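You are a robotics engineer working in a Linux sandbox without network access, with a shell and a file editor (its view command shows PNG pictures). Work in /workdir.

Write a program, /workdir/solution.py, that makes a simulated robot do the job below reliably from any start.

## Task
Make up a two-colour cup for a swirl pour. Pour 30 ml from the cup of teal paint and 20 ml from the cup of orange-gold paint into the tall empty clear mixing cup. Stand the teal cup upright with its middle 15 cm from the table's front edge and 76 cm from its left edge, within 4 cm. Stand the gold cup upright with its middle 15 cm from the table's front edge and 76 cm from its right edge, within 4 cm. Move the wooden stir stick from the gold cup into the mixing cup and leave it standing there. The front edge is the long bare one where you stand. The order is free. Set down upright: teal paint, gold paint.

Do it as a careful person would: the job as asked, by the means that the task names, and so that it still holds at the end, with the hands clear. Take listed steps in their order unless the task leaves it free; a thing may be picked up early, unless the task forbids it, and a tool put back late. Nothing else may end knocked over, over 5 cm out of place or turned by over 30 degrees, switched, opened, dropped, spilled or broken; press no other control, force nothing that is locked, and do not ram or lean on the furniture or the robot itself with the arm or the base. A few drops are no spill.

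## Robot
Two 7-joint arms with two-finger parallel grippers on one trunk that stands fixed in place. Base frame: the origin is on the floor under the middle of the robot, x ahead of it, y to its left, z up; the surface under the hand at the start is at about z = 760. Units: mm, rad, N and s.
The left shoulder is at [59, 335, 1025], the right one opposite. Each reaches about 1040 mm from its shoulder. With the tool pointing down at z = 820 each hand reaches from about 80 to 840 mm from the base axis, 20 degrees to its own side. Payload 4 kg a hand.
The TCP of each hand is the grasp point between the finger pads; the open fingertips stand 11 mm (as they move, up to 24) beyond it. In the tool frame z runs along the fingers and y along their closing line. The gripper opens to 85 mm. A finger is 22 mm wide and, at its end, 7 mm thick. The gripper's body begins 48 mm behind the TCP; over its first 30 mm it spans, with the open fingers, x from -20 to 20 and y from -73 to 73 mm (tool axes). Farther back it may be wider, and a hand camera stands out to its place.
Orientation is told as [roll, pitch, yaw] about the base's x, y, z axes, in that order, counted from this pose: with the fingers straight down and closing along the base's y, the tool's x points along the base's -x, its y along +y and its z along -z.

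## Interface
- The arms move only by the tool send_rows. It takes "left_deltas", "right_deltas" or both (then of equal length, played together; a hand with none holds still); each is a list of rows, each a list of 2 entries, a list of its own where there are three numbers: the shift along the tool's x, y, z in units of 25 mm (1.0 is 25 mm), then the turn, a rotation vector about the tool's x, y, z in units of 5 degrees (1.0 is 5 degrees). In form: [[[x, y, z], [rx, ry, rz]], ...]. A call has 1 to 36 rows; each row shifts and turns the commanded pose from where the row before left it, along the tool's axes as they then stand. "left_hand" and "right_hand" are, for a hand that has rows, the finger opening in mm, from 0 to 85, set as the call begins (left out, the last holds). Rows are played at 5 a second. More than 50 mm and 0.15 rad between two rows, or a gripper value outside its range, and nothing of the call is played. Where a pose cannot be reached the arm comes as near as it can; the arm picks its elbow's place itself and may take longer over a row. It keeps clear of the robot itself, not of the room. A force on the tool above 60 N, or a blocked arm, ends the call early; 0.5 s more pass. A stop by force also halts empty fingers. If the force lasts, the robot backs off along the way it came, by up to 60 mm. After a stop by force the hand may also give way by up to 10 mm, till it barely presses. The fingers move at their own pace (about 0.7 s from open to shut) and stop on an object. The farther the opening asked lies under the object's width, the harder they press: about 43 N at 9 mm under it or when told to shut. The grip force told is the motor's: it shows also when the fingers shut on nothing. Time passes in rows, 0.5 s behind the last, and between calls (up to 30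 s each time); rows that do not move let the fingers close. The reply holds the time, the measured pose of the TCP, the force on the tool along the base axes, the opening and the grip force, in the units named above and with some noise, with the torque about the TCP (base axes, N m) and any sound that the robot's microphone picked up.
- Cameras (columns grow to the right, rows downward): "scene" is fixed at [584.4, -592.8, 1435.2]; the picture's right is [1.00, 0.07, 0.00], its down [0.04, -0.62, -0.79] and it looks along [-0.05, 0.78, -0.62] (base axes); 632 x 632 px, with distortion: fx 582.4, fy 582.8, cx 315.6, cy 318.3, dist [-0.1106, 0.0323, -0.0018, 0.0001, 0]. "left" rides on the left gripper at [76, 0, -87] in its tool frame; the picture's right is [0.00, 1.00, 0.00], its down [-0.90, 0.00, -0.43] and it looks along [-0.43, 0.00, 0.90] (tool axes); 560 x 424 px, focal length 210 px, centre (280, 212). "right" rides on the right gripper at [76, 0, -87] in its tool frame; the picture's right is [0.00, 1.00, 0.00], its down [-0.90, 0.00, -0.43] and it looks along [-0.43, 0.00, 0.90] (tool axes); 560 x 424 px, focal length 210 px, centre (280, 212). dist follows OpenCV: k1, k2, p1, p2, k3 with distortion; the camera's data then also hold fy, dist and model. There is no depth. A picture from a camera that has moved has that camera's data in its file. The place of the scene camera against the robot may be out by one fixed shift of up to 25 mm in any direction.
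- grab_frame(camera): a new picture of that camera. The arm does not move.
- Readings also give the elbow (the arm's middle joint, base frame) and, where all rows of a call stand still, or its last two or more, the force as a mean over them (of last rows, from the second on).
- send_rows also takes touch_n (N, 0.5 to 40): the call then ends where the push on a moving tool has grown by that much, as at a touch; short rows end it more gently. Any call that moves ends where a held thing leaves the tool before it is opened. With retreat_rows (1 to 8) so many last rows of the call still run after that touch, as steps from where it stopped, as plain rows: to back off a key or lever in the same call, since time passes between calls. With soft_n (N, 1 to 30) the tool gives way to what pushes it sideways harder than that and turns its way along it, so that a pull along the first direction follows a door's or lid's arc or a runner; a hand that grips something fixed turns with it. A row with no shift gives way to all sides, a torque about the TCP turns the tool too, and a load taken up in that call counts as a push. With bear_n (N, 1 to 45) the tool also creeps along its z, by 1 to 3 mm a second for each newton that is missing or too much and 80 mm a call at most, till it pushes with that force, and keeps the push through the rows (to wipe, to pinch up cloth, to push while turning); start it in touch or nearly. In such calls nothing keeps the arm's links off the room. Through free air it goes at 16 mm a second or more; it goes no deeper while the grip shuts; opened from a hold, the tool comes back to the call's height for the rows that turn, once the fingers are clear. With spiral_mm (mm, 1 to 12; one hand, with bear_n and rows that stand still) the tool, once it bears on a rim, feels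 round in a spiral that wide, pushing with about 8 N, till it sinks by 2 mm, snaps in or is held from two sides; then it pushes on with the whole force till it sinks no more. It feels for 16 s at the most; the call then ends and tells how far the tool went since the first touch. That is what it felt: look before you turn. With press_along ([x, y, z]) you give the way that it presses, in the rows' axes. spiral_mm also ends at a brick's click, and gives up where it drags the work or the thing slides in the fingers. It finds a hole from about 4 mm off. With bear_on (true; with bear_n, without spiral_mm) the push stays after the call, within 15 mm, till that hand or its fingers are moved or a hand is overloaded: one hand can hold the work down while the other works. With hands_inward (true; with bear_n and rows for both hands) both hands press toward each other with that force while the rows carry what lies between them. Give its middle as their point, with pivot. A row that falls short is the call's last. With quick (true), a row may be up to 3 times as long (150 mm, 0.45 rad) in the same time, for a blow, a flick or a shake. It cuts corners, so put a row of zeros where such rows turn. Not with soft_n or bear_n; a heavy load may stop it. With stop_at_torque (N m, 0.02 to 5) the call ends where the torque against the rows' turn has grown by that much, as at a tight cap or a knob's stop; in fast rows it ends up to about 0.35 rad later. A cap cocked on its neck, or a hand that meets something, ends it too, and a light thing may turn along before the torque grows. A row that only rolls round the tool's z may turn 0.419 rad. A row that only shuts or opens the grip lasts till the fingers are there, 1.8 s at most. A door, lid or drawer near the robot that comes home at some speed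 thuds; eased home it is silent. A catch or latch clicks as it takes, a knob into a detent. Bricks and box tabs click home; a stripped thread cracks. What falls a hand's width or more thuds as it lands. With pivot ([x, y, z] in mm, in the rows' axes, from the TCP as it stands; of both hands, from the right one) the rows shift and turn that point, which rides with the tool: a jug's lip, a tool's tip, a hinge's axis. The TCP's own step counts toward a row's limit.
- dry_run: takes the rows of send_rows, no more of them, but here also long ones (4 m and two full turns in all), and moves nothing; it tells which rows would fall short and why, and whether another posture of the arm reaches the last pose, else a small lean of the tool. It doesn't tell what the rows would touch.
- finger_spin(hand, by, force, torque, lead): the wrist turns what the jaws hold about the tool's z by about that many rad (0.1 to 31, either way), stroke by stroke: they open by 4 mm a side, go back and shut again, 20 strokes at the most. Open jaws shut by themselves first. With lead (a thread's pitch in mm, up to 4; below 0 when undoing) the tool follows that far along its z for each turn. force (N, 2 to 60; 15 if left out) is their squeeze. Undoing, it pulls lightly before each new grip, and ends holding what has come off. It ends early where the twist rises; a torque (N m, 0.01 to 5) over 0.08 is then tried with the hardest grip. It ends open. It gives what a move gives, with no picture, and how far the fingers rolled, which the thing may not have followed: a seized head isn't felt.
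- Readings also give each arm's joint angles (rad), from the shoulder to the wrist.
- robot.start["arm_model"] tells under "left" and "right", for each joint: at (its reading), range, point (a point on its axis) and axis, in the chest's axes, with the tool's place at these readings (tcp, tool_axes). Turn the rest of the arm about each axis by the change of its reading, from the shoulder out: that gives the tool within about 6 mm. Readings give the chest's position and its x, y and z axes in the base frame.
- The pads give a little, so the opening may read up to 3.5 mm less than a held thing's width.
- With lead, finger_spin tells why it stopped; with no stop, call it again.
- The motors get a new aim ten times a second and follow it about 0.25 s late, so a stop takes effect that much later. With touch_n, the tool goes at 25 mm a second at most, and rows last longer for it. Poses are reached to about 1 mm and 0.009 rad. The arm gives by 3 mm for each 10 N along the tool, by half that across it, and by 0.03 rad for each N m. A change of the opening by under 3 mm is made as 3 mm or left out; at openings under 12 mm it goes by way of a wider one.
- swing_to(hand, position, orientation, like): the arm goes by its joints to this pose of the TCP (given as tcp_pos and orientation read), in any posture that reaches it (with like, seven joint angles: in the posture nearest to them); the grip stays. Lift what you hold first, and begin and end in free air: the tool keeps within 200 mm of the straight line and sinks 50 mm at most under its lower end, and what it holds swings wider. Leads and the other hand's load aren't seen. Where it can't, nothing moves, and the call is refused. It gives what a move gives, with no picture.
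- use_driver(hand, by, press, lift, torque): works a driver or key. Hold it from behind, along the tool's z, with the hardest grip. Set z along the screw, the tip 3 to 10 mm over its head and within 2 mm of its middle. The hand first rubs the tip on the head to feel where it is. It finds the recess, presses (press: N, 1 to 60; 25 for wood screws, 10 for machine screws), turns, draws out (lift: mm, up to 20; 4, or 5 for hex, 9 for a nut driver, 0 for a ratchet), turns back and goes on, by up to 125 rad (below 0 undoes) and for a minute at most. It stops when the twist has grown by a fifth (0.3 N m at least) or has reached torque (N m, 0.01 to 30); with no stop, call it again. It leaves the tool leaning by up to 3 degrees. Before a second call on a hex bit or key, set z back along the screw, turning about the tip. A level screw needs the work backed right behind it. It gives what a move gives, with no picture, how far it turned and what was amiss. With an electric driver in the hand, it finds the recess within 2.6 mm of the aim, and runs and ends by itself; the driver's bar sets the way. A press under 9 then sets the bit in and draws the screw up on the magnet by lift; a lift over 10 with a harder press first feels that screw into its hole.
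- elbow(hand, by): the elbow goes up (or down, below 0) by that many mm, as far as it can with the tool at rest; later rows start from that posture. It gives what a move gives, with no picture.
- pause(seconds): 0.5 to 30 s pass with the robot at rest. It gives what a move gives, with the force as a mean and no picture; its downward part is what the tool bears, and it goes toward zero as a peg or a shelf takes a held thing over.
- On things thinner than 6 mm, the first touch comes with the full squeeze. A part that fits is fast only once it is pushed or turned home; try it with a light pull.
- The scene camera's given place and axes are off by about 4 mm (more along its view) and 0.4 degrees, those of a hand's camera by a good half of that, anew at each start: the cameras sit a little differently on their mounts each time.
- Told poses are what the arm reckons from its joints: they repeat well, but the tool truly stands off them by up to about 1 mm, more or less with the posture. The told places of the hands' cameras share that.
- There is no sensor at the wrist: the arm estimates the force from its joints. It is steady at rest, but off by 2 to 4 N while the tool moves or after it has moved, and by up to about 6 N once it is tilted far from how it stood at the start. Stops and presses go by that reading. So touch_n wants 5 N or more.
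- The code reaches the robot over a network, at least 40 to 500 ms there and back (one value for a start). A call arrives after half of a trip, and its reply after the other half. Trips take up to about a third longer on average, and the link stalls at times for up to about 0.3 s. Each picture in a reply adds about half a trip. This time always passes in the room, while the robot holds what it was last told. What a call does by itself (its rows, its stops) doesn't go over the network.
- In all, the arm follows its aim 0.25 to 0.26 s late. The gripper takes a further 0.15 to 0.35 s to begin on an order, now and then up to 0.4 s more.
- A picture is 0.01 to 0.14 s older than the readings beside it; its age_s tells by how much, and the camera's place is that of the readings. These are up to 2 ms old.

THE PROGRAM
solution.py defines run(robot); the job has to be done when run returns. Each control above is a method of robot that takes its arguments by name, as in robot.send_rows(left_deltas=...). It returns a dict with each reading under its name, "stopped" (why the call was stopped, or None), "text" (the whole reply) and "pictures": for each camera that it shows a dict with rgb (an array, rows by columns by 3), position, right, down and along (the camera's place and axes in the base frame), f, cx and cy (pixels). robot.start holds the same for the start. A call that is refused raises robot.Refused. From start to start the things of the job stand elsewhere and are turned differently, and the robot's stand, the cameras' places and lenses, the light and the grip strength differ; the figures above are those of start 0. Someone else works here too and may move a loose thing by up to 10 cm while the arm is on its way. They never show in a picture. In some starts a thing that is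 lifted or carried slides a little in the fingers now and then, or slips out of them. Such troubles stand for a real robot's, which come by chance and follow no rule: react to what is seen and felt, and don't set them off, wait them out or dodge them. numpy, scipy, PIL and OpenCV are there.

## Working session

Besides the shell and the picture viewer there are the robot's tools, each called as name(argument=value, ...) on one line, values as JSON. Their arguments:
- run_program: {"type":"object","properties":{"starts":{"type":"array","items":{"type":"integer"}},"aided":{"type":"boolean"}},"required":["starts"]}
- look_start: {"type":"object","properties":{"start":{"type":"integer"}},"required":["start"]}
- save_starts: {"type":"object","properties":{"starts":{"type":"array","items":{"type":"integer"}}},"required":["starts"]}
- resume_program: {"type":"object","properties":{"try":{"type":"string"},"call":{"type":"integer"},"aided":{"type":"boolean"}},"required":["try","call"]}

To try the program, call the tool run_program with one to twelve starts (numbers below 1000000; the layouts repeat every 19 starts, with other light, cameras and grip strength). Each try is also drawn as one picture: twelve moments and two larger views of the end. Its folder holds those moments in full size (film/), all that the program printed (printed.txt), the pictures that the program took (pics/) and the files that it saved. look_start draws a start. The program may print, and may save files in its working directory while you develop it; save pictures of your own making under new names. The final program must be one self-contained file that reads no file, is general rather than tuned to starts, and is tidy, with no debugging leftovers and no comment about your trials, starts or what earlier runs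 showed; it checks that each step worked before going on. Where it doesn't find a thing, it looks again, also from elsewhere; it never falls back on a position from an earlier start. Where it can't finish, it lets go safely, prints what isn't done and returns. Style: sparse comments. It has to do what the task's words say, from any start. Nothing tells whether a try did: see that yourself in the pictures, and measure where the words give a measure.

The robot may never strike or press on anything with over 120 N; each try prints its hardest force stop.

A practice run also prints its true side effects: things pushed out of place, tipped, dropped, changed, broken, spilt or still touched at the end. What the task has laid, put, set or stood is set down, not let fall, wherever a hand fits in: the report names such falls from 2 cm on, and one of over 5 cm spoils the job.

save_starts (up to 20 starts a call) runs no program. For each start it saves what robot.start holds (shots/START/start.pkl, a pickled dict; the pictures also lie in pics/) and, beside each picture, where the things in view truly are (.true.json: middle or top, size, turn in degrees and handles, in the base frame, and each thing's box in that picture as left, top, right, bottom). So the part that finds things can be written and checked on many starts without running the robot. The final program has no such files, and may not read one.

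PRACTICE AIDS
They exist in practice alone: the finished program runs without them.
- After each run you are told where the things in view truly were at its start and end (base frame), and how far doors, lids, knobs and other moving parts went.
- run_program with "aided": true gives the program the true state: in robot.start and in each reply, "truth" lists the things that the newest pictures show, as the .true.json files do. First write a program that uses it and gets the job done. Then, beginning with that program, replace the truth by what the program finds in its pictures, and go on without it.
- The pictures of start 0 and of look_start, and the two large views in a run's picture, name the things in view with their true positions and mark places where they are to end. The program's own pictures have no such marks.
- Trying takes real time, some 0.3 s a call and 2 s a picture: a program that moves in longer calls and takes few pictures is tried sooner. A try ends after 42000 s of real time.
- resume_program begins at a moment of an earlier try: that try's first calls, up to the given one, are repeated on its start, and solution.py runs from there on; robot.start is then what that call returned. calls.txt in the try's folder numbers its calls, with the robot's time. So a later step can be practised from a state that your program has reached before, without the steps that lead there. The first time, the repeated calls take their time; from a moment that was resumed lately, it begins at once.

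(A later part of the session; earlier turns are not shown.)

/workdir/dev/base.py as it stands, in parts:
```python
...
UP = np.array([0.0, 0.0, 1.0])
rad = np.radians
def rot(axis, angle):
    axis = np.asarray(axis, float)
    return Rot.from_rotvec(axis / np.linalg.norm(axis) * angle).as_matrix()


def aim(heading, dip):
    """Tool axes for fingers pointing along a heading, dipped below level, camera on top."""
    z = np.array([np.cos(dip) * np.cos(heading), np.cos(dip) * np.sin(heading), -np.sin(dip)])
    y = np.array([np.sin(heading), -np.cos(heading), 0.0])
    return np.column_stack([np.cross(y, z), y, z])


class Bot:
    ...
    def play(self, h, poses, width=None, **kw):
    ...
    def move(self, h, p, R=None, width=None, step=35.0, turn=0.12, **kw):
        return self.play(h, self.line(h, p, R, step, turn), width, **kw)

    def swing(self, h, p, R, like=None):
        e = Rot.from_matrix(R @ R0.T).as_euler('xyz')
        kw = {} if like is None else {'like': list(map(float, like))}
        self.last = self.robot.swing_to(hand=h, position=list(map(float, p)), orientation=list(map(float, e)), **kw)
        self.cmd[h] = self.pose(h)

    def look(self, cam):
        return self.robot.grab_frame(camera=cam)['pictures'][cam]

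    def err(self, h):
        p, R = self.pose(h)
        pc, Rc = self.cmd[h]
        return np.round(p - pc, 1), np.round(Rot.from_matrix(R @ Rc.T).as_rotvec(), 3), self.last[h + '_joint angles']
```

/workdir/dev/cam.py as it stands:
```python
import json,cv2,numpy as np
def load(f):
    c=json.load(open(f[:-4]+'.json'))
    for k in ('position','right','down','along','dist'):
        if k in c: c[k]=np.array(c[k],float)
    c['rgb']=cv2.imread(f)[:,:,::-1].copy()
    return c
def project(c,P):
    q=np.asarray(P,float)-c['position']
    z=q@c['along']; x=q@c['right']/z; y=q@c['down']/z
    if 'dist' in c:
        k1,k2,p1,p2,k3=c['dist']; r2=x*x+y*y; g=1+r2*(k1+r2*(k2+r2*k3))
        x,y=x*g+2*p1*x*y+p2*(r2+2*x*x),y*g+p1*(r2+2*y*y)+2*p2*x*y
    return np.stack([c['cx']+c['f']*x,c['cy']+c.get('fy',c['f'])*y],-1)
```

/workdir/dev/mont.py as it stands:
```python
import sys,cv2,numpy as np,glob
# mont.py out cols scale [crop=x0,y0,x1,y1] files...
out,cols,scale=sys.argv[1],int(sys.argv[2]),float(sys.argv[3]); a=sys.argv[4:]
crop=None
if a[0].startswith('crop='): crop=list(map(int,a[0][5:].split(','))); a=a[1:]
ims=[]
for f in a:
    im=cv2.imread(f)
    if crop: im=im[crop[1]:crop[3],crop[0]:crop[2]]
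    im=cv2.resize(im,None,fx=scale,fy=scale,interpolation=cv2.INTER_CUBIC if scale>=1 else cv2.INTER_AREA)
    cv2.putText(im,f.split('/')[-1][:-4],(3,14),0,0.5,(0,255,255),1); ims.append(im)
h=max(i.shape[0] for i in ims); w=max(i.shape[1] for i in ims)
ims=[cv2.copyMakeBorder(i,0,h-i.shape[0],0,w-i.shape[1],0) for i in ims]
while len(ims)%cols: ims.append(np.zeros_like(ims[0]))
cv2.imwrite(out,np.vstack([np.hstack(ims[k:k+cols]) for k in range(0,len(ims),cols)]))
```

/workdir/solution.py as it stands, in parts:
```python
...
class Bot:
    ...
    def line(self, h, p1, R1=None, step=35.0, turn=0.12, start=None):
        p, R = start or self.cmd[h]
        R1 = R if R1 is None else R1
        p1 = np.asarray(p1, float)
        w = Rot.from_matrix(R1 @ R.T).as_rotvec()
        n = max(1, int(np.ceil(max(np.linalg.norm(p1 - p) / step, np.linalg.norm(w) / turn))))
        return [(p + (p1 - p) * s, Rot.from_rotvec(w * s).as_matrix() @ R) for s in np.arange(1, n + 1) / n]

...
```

View /workdir/dev/v.png

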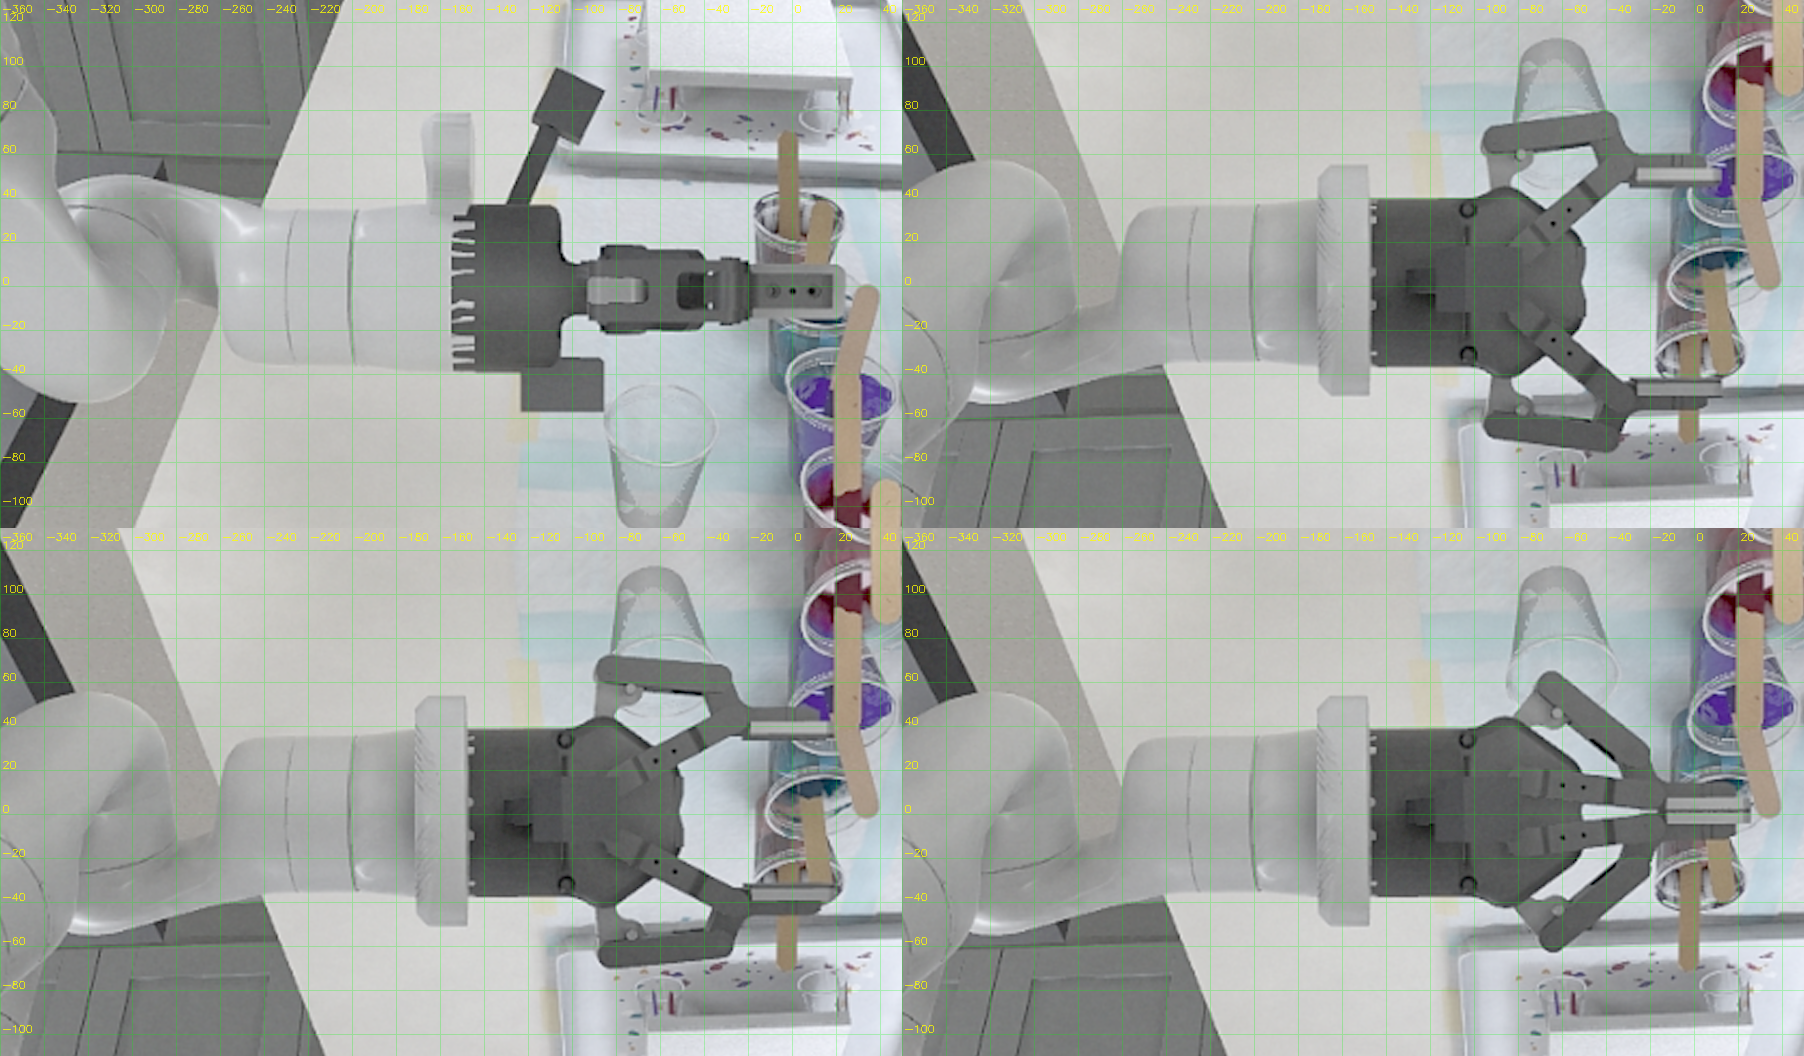

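```bash
cd /workdir; cat > dev/e4.py <<'EOF'

def run(robot):
    b = Bot(robot)
    T = {t['name']: t for t in robot.start['truth']}
    mix = np.array(T['empty mixing cup']['centre'])
    h, o = 'right', 'left'
    def truth(r):
        return [(x['name'][:9], [int(v) for v in x.get('centre')], x.get('tilt')) for x in r['truth'] if x['name'][:4] in ('teal', 'gold') and 'bottle' not in x['name']]
    def obs(dist, z, az=100):
        Ro = aim(rad(az - 180), rad(25.5)) @ rot(UP, np.pi)
        c = np.array([mix[0] + dist * np.cos(rad(az)), mix[1] + dist * np.sin(rad(az)), z])
        return c - Ro @ np.array([76, 0, -87]), Ro
    for name, hd, goal, tilts in (('teal', 12, [440, 150], (66, 69, 72, 75, 78, 80, 82)), ('gold', 0, [440, -150], (62, 66, 69, 72, 74, 76))):
        cup = np.array(T[name + ' paint cup']['centre'])
        R = aim(rad(hd), rad(35))
        b.swing(h, cup + [-120, -40, 180], R)
        g = cup + [0, 0, 44 - 26]
        b.move(h, g - R[:, 2] * 80, R)
        b.look(h)
        b.move(h, g, R, step=12)
        b.move(h, g, R)
        print(b.err(h))
        b.play(h, [b.cmd[h]] * 4, width=60)
        print(b.last[h + '_width'], b.last[h + '_gripper_force'])
        b.look(h)
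        b.move(h, g + [0, 0, 15], step=5)
        b.move(h, g + [-60, -60 * np.tan(rad(hd)), 15], step=12)
        b.move(h, [g[0] - 100, g[1] + (0 if name == 'teal' else -30), g[2] + 15], step=12)
        if name == 'teal':
            b.move(h, [mix[0] - 120, g[1], g[2] + 15], step=12)
            b.move(h, [mix[0] - 120, mix[1] - 110, g[2] + 15], step=12)
        R = aim(rad(45), rad(35))
        ua = rad(95); u = np.array([np.cos(ua), np.sin(ua), 0]); ax = np.cross(UP, u)
        lip_t = R.T @ (36.5 * u + 26 * UP)
        def pose(t):
            s = min(1, t / 50)
            lip = mix + u * (-75 + s * 62) + UP * (59 + min(1, t / 20) * 22 - s * 16)
            Rt = rot(ax, rad(t)) @ R
            return lip - Rt @ lip_t, Rt
        b.move(h, *pose(0), step=12, turn=0.05)
        b.look(h)
        p, Ro = obs(220, 800)
        b.swing(o, p + 170 * UP, Ro)
        b.move(o, p, Ro, step=20)
        print(b.err(o))
        b.look(o)
        t = 0
        for t1 in tilts:
            b.play(h, [pose(x) for x in np.linspace(t, t1, int((t1 - t) / 1.5) + 2)[1:]])
            t = t1
            f = [robot.pause(seconds=s)[h + '_mean force'][2] for s in (1, 4, 1)]
            r = robot.grab_frame(camera=o)
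            print(t, b.last['clock'], b.err(h), b.last[h + '_width'], f, truth(r))
        b.look(h); b.look('scene')
        b.play(h, [pose(x) for x in np.linspace(t, 0, 30)[1:]])
        b.look(h)
        for d, z in ((220, 800), (220, 787), (160, 787), (160, 800), (160, 820), (220, 830)):
            b.move(o, *obs(d, z), step=10)
            b.look(o)
        b.move(o, p + [0, 100, 200], Ro)
        g2 = np.array([*goal, g[2]])
        if name == 'teal':
            b.move(h, [mix[0] - 120, mix[1] - 110, g[2] + 15], step=12)
        R2 = aim(rad(45 if name == 'teal' else -30), rad(35))
        b.move(h, g2 + [0, 0, 15], R2, step=12, turn=0.05)
        b.move(h, g2 - [0, 0, 1], R2, step=4)
        print(b.err(h))
        b.play(h, [b.cmd[h]] * 3, width=85)
        b.move(h, b.cmd[h][0] - R2[:, 2] * 50 + [0, 0, 20], step=12)
        b.look(h)
        b.move(h, b.cmd[h][0] + [0, 0, 120], step=20)
        print(b.err(h))
        r = robot.grab_frame(camera=h)
        print(truth(r))
EOF
cat dev/base.py dev/e4.py > solution.py
```

```text
(no output)
```

run_program(starts=[0], aided=true)

```text
start 0: the program ran to its end; ended at 319 s after 148 calls; force stops 0; side effects: none; picture: runs/005_start0/film.png
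truly, at the start (base frame, mm): teal paint cup middle [771.0, 154.0, 806.0], turned -90.0 degrees; empty mixing cup middle [651.0, 10.0, 806.0], turned -134.0 degrees; bare table front top [417.0, 0.0, 760.0], turned -90.0 degrees; gold paint cup middle [784.0, -130.0, 806.0], turned -90.0 degrees; gold stir stick middle [781.0, -111.0, 831.0], turned -173.0 degrees; cup pour top [651.0, 10.0, 766.0], turned -134.0 degrees
truly, at the end (base frame, mm): teal paint cup middle [438.0, 150.0, 804.0], turned -60.0 degrees; empty mixing cup middle [651.0, 13.0, 806.0], turned -134.0 degrees; bare table front top [417.0, 0.0, 760.0], turned -90.0 degrees; gold paint cup middle [441.0, -151.0, 804.0], turned -121.0 degrees; gold stir stick middle [461.0, -136.0, 833.0], turned 137.0 degrees; cup pour top [651.0, 13.0, 766.0], turned -134.0 degrees; copper stir stick middle [766.0, 273.0, 830.0], turned -168.0 degrees; copper paint cup middle [769.0, 255.0, 806.0], turned -90.0 degrees; violet stir stick middle [793.0, 67.0, 830.0], turned 153.0 degrees; teal stir stick middle [424.0, 137.0, 828.0], turned 139.0 degrees; violet paint cup middle [785.0, 51.0, 806.0], turned -91.0 degrees; berry stir stick middle [778.0, -14.0, 830.0], turned -162.0 degrees; berry paint cup middle [784.0, -32.0, 806.0], turned -88.0 degrees; teal paint bottle middle [904.0, 160.0, 778.0], turned -88.0 degrees; violet paint bottle middle [892.0, 57.0, 778.0], turned -86.0 degrees; copper paint jar middle [892.0, 8.0, 787.0], turned -88.0 degrees
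truly, parts that move: gold bottle lid turns from 0 (shut) to 150 (open) degrees: 0 at the start, 0 to 0 on the way, 0 at the end
[('teal pain', [438, 150, 804], 0), ('gold pain', [784, -130, 806], 0), ('gold stir', [781, -111, 831], 30), ('teal stir', [424, 137, 828], 31)]
(array([-0.1,  0.3,  0.7]), array([ 0.004, -0.   , -0.005]), [0.648, 0.984, 0.405, 1.635, -0.408, -0.319, -0.129])
63.2 11.1
(array([ 0.5, -0.3,  0.7]), array([-0.   , -0.   , -0.002]), [-0.279, 1.079, -0.272, 1.541, -1.196, 0.984, -0.656])
62 212.4 (array([ 0.3, -0.9,  1.2]), array([0.001, 0.002, 0.   ]), [0.899, 0.777, 0.302, 1.534, 0.801, 0.588, -0.166]) 63.2 [-0.37, -0.34, -0.33] [('teal pain', [438, 150, 804], 0), ('gold pain', [658, -61, 883], 62), ('gold stir', [645, -32, 881], 85), ('teal stir', [424, 137, 828], 31)]
66 223.5 (array([ 0.8, -1.6,  1.5]), array([-0.   ,  0.   ,  0.001]), [0.927, 0.801, 0.312, 1.496, 0.812, 0.658, -0.147]) 63.2 [-0.73, -0.73, -0.75] [('teal pain', [438, 150, 804], 0), ('gold pain', [658, -61, 887], 66), ('gold stir', [646, -31, 883], 87), ('teal stir', [424, 137, 828], 31)]
69 234.5 (array([ 0.5, -0.5,  1. ]), array([-0.002,  0.003, -0.   ]), [0.942, 0.824, 0.314, 1.463, 0.813, 0.716, -0.124]) 63.2 [0.41, 0.44, 0.47] [('teal pain', [438, 150, 804], 0), ('gold pain', [658, -60, 890], 69), ('gold stir', [647, -28, 882], 88), ('teal stir', [424, 137, 828], 31)]
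72 245.6 (array([ 0. , -0.6,  0.5]), array([-0.001, -0.001, -0.   ]), [0.963, 0.845, 0.321, 1.435, 0.822, 0.766, -0.115]) 63.2 [-0.56, -0.5, -0.49] [('teal pain', [438, 150, 804], 0), ('gold pain', [657, -58, 892], 72), ('gold stir', [648, -25, 881], 88), ('teal stir', [424, 137, 828], 31)]
74 256.4 (array([ 0.6, -0.5,  1. ]), array([ 0.002, -0.001, -0.   ]), [0.974, 0.859, 0.325, 1.414, 0.826, 0.799, -0.099]) 63.2 [0.23, 0.23, 0.26] [('teal pain', [438, 150, 804], 0), ('gold pain', [658, -57, 894], 74), ('gold stir', [648, -23, 881], 89), ('teal stir', [424, 137, 828], 31)]
76 267.4 (array([ 0.4, -0.7,  1.1]), array([0.001, 0.002, 0.001]), [0.983, 0.873, 0.326, 1.395, 0.829, 0.833, -0.084]) 63.2 [0.39, 0.39, 0.39] [('teal pain', [438, 150, 804], 0), ('gold pain', [657, -57, 896], 76), ('gold stir', [648, -23, 881], 91), ('teal stir', [424, 137, 828], 31)]
(array([ 1.1, -1.1,  1.1]), array([-0.005, -0.002, -0.003]), [1.201, 0.82, 0.161, 2.203, -1.733, -0.859, 0.178])
(array([ 0.5, -0.3,  1.2]), array([-0.003,  0.001, -0.001]), [1.243, 0.375, 0.052, 2.094, -2.094, -1.176, 0.737])
[('teal pain', [438, 150, 804], 0), ('gold pain', [441, -151, 804], 0), ('gold stir', [461, -136, 833], 23), ('teal stir', [424, 137, 828], 31)]
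```

```bash
cd /workdir; head -13 runs/005_start0/printed.txt | sed 's/array//g; s/(.gold pain.*831\], 30), //' | cut -c1-260; P=runs/005_start0/pics; python3 dev/mont.py dev/v.png 7 1.9 crop=210,95,350,270 $(ls $P/*left.png | tail -n +2); python3 dev/mont.py dev/v2.png 4 0.85 $(ls $P/*right.png | tail -n +2 | head -12)
```

```text
(([ 0.3, -0.2,  0.1]), ([ 0.004, -0.002, -0.001]), [1.162, 1.361, 1.079, 1.108, -1.234, 0.283, 0.101])
64.0 13.1
(([-0.3, -0.2,  1. ]), ([ 0.002, -0.002,  0.002]), [-0.298, 1.08, -0.304, 1.548, -1.178, 0.956, -0.66])
66 54.6 (([-0.8, -0.1,  0.2]), ([0.006, 0.002, 0.001]), [0.826, 0.789, 0.134, 1.497, 0.97, 0.73, -0.253]) 64.0 [-0.69, -0.64, -0.62] [('teal pain', [657, -58, 886], 66), ('teal stir', [647, -29, 881], 93)]
69 65.7 (([-0.6, -0.4, -0.6]), ([ 0.006, -0.   ,  0.002]), [0.845, 0.81, 0.14, 1.468, 0.972, 0.782, -0.23]) 64.0 [-1.39, -1.36, -1.34] [('teal pain', [657, -58, 889], 69), ('teal stir', [647, -29, 882], 96)]
72 76.7 (([-0.7, -0.4,  0.4]), ([ 0.004, -0.005,  0.002]), [0.867, 0.831, 0.148, 1.44, 0.977, 0.834, -0.211]) 64.0 [-0.23, -0.22, -0.19] [('teal pain', [657, -56, 892], 72), ('teal stir', [648, -25, 881], 96)]
75 87.9 (([-1.7, -0. ,  0.1]), ([ 0.003, -0.004,  0.001]), [0.887, 0.852, 0.152, 1.41, 0.977, 0.887, -0.188]) 64.0 [-0.34, -0.31, -0.28] [('teal pain', [656, -55, 894], 75), ('teal stir', [649, -22, 880], 93)]
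78 99.0 (([-1.4,  0. , -0.6]), ([ 0.007, -0.001,  0.001]), [0.902, 0.874, 0.157, 1.377, 0.981, 0.935, -0.162]) 64.0 [0.32, 0.32, 0.34] [('teal pain', [656, -54, 897], 78), ('teal stir', [649, -22, 881], 96)]
80 109.9 (([-1.7,  0.8, -0.4]), ([0.007, 0.001, 0.002]), [0.915, 0.892, 0.159, 1.354, 0.981, 0.969, -0.141]) 64.0 [0.47, 0.5, 0.52] [('teal pain', [656, -53, 898], 80), ('teal stir', [649, -20, 880], 97)]
82 120.8 (([-0.6,  0.6, -0.6]), ([0.009, 0.002, 0.002]), [0.922, 0.908, 0.162, 1.33, 0.981, 1.0, -0.122]) 64.0 [-0.07, -0.06, -0.07] [('teal pain', [657, -52, 900], 82), ('teal stir', [650, -20, 881], 99)]
(([-1.8, -0.4,  0.4]), ([ 0.006, -0.004, -0.   ]), [1.089, 0.829, 0.148, 2.162, -0.143, -0.796, -0.106])
(([-2.3, -1.5,  0. ]), ([ 0.006, -0.004,  0.002]), [1.222, 0.328, 0.271, 2.203, -0.291, -0.344, 0.101])
[('teal pain', [438, 150, 804], 0), ('teal stir', [424, 137, 828], 31)]
```

View /workdir/dev/v.png

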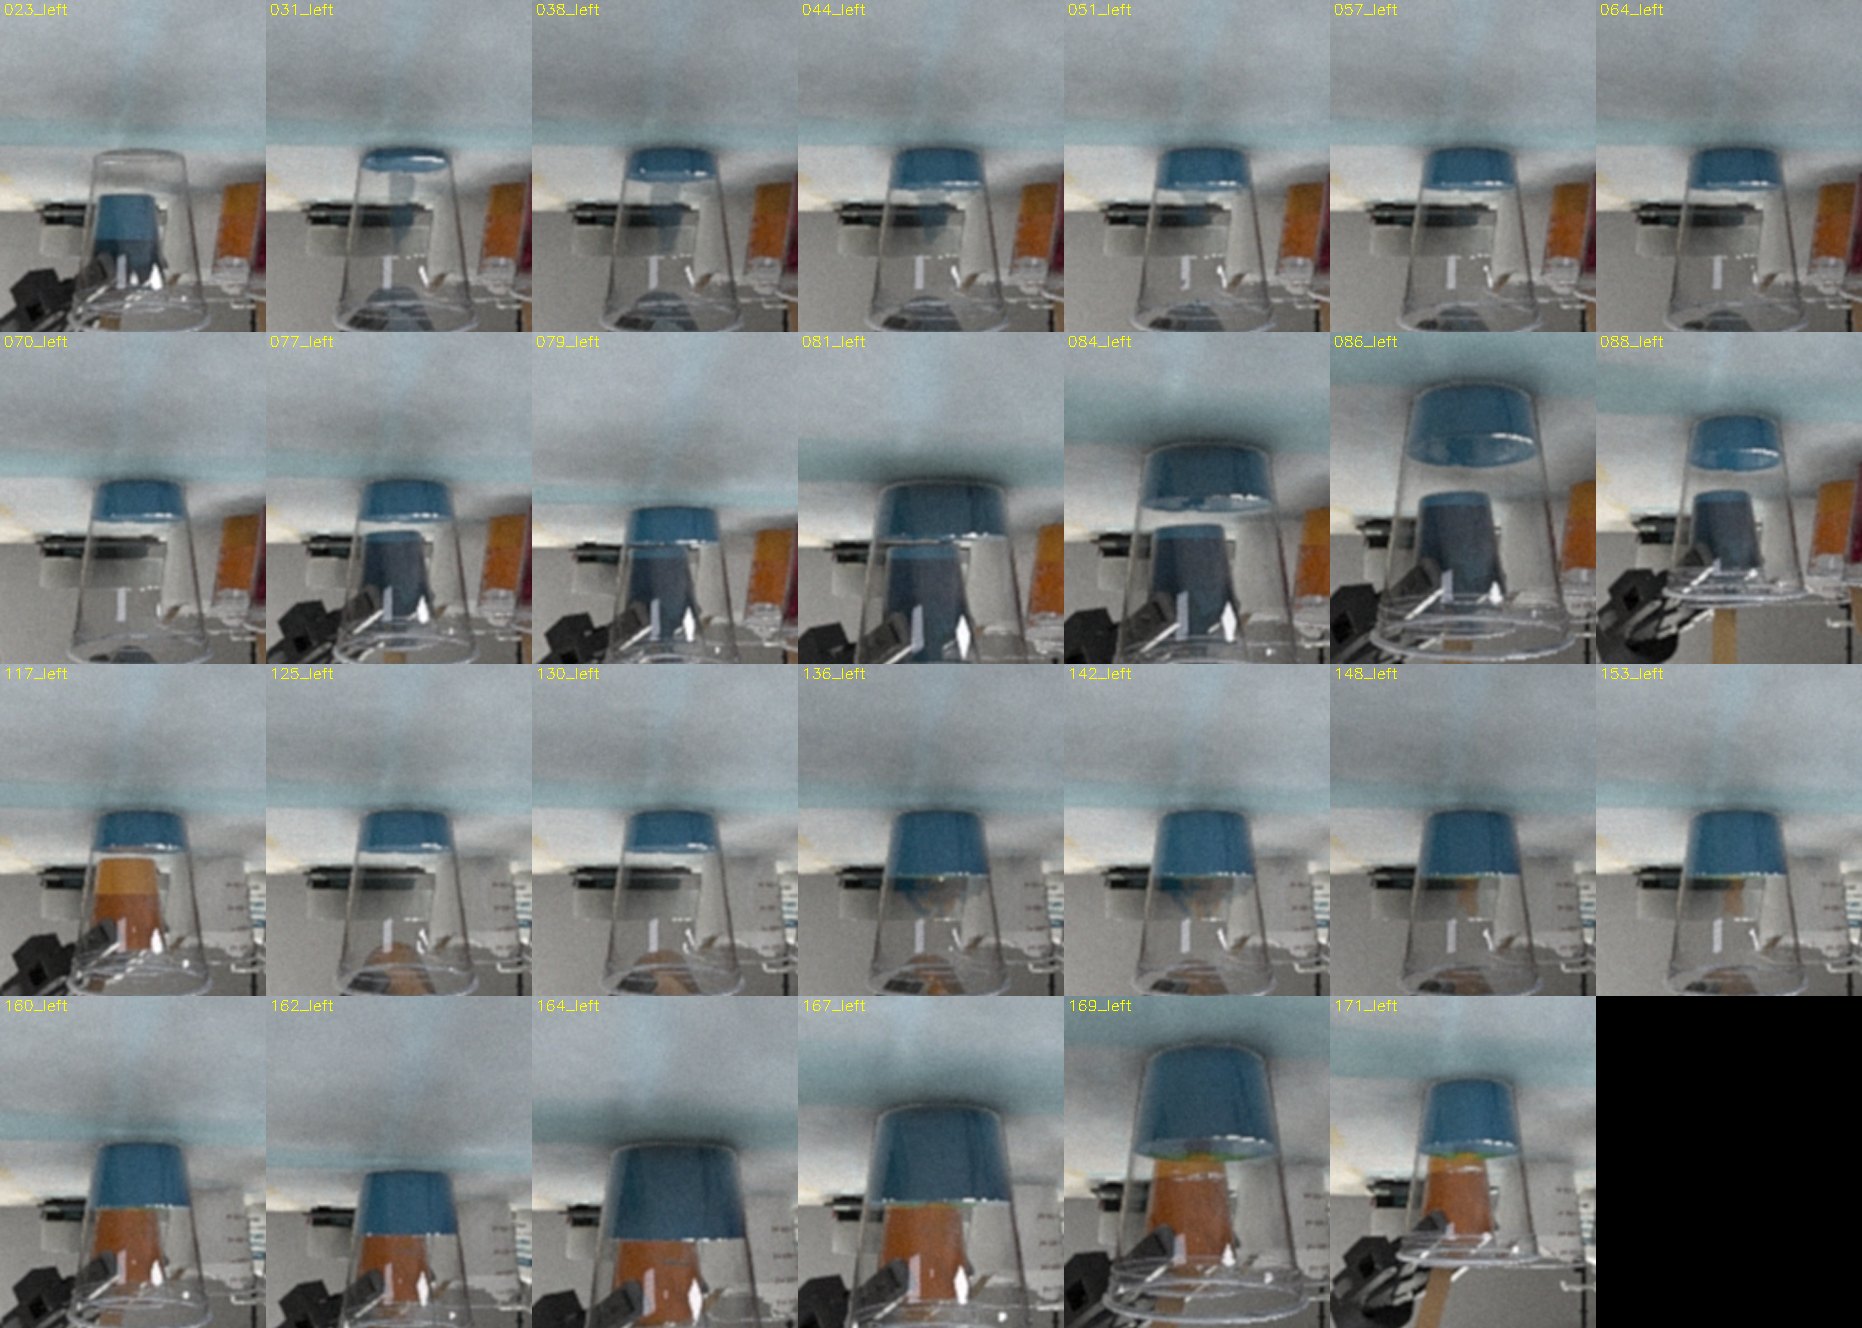

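View /workdir/dev/v2.png

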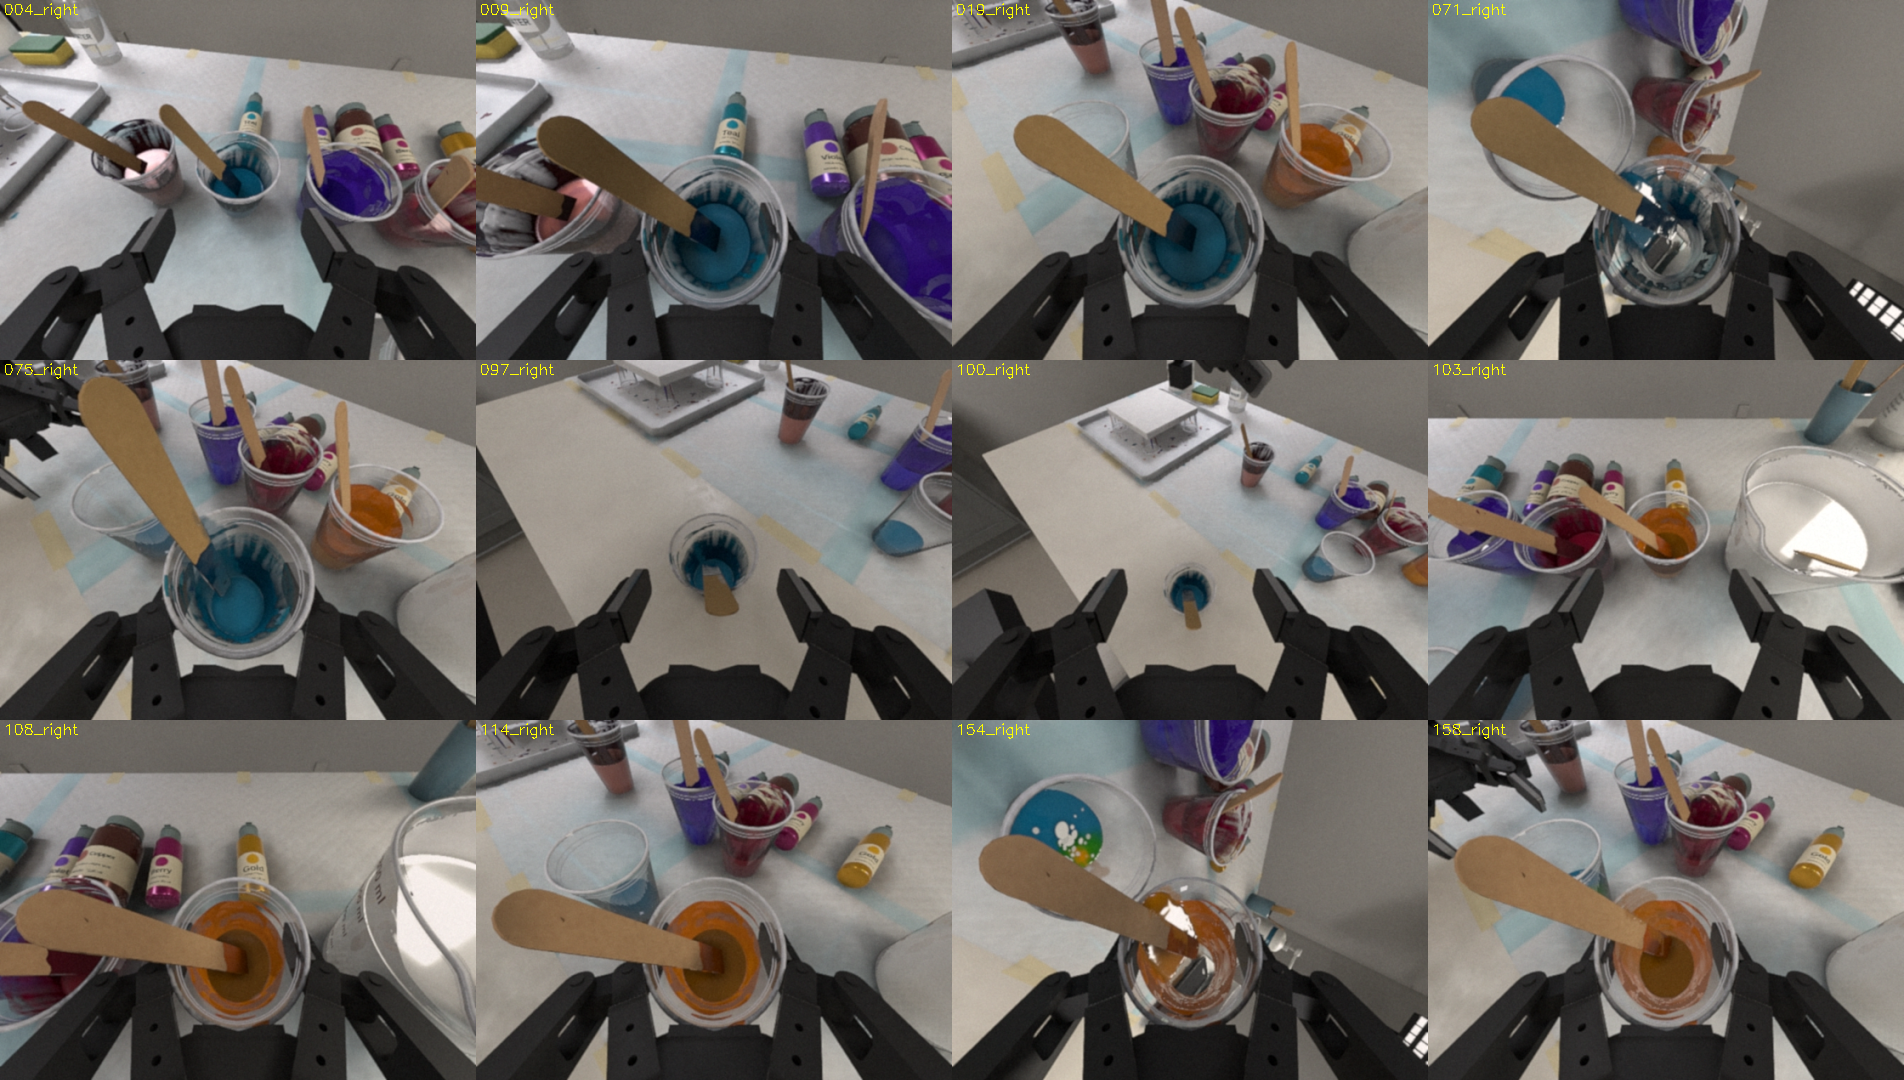

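```bash
cd /workdir; ls -l --time-style=full-iso runs/*/ | grep -e printed -e solution.py -e film.png -e runs | awk '{print $1,$7,$9}' ; ls -l --time-style=full-iso runs/005_start0/pics/*.png | awk '{print substr($7,1,8),substr($9,22)}' | tr '\n' ' '; P=runs/005_start0/pics; python3 - <<'EOF'
import sys; sys.path.insert(0,'/workdir/dev')
from cam import *
P='/workdir/runs/005_start0/pics/'
def rect(f,c0,s=5,zr=(755,870),w=45):
    c=load(P+f+'.png'); d=np.array([*c0,0])-c['position']; d[2]=0; d/=np.linalg.norm(d); e=np.cross(d,[0,0,1])
    uu,zz=np.meshgrid(np.arange(-w,w,1/s),np.arange(zr[1],zr[0],-1/s))
    uv=project(c,np.array([*c0,0])+uu[...,None]*e+zz[...,None]*np.array([0,0,1])).astype(np.float32)
    im=cv2.remap(c['rgb'][:,:,::-1],uv[...,0],uv[...,1],cv2.INTER_CUBIC)
    for z in range(760,zr[1],10): y=int((zr[1]-z)*s); cv2.line(im,(0,y),(14,y),(0,255,0)); cv2.putText(im,str(z),(14,y+4),0,.4,(0,255,255))
    for u in range(-40,41,10): x=int((u+w)*s); cv2.line(im,(x,im.shape[0]-10),(x,im.shape[0]),(0,255,0))
    cv2.putText(im,f,(60,14),0,.5,(0,255,255))
    return im
m=(651,13); u=np.array([np.cos(np.radians(95)),np.sin(np.radians(95))]); s0=np.array([651,10])-u*111.5
a=[rect('023_left',s0),rect('081_left',s0),rect('117_left',s0),rect('164_left',s0)]
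b=[rect('023_left',(651,10)),rect('081_left',m),rect('164_left',m),rect('167_left',m)]
cv2.imwrite('/workdir/dev/v.png',np.vstack([np.hstack(a),np.hstack(b)]))
EOF
```

```text
runs/002_start0/:  
-rw-r--r-- 00:00:00.000000000 film.png
-rw-r--r-- 21:37:25.805817759 printed.txt
-rw-r--r-- 21:36:31.065082815 solution.py
runs/003_start0/:  
-rw-r--r-- 00:00:00.000000000 film.png
-rw-r--r-- 22:06:48.156626699 printed.txt
-rw-r--r-- 21:50:43.740735936 solution.py
runs/004_start0/:  
-rw-r--r-- 00:00:00.000000000 film.png
-rw-r--r-- 22:10:25.272021562 printed.txt
-rw-r--r-- 22:09:47.236156057 solution.py
runs/005_start0/:  
-rw-r--r-- 00:00:00.000000000 film.png
-rw-r--r-- 23:01:26.012322149 printed.txt
-rw-r--r-- 22:11:54.443651883 solution.py
00:00:00 000_left.png 00:00:00 000_right.png 00:00:00 000_scene.png 00:00:00 004_right.png 00:00:00 009_right.png 00:00:00 019_right.png 00:00:00 023_left.png 00:00:00 031_left.png 00:00:00 038_left.png 00:00:00 044_left.png 00:00:00 051_left.png 00:00:00 057_left.png 00:00:00 064_left.png 00:00:00 070_left.png 00:00:00 071_right.png 00:00:00 072_scene.png 00:00:00 075_right.png 00:00:00 077_left.png 00:00:00 079_left.png 00:00:00 081_left.png 00:00:00 084_left.png 00:00:00 086_left.png 00:00:00 088_left.png 00:00:00 097_right.png 00:00:00 100_right.png 00:00:00 103_right.png 00:00:00 108_right.png 00:00:00 114_right.png 00:00:00 117_left.png 00:00:00 125_left.png 00:00:00 130_left.png 00:00:00 136_left.png 00:00:00 142_left.png 00:00:00 148_left.png 00:00:00 153_left.png 00:00:00 154_right.png 00:00:00 156_scene.png 00:00:00 158_right.png 00:00:00 160_left.png 00:00:00 162_left.png 00:00:00 164_left.png 00:00:00 167_left.png 00:00:00 169_left.png 00:00:00 171_left.png 00:00:00 178_right.png 00:00:00 180_right.png 
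```

View /workdir/dev/v.png

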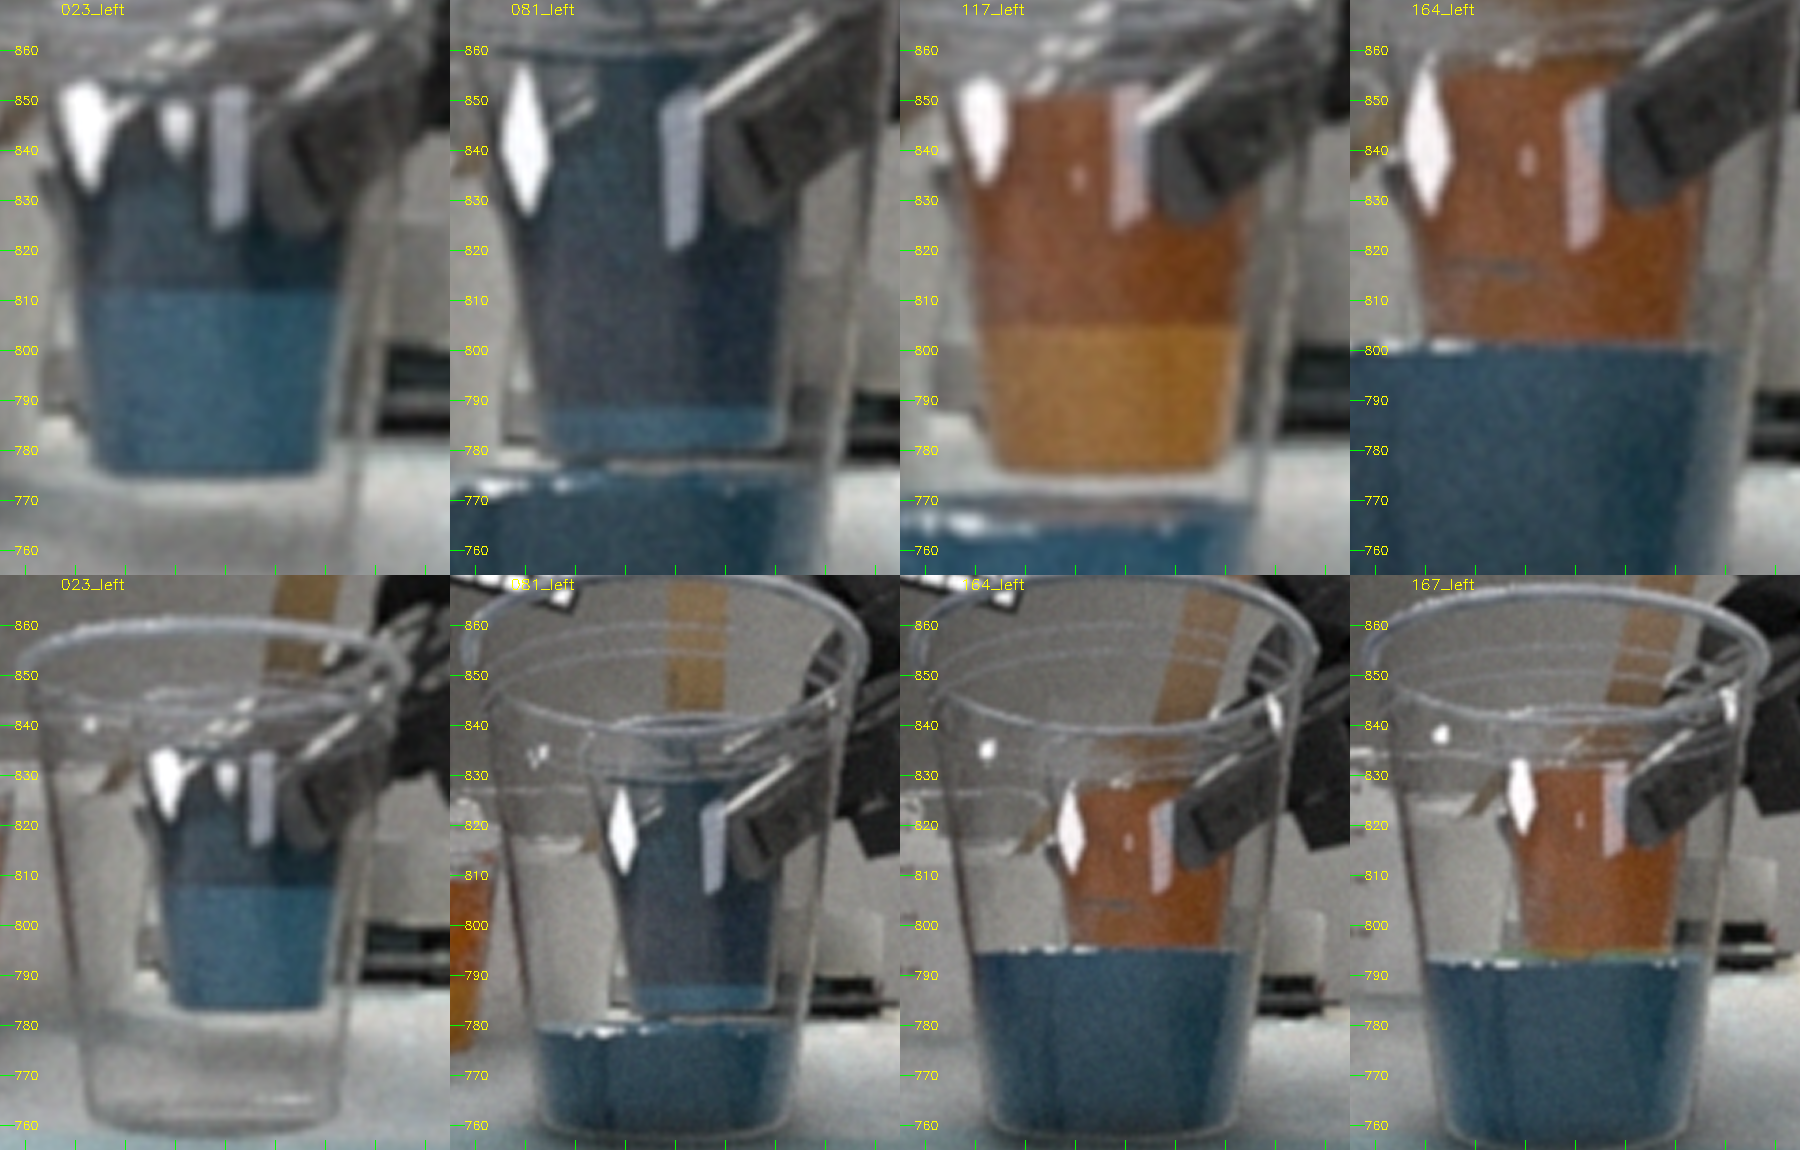

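```bash
cd /workdir; P=runs/005_start0/pics; ls runs/005_start0/film; python3 dev/mont.py dev/a.png 3 2.4 crop=290,270,540,530 $P/072_scene.png $P/156_scene.png runs/005_start0/film/11*; python3 dev/mont.py dev/b.png 3 2.4 crop=50,70,300,330 $P/071_right.png $P/154_right.png $P/075_right.png; python3 dev/mont.py dev/v.png 1 1 dev/a.png dev/b.png
```

```text
00_0s.png
01_21s.png
02_40s.png
03_74s.png
04_97s.png
05_119s.png
06_138s.png
07_164s.png
08_196s.png
09_248s.png
10_278s.png
11_319s.png
```

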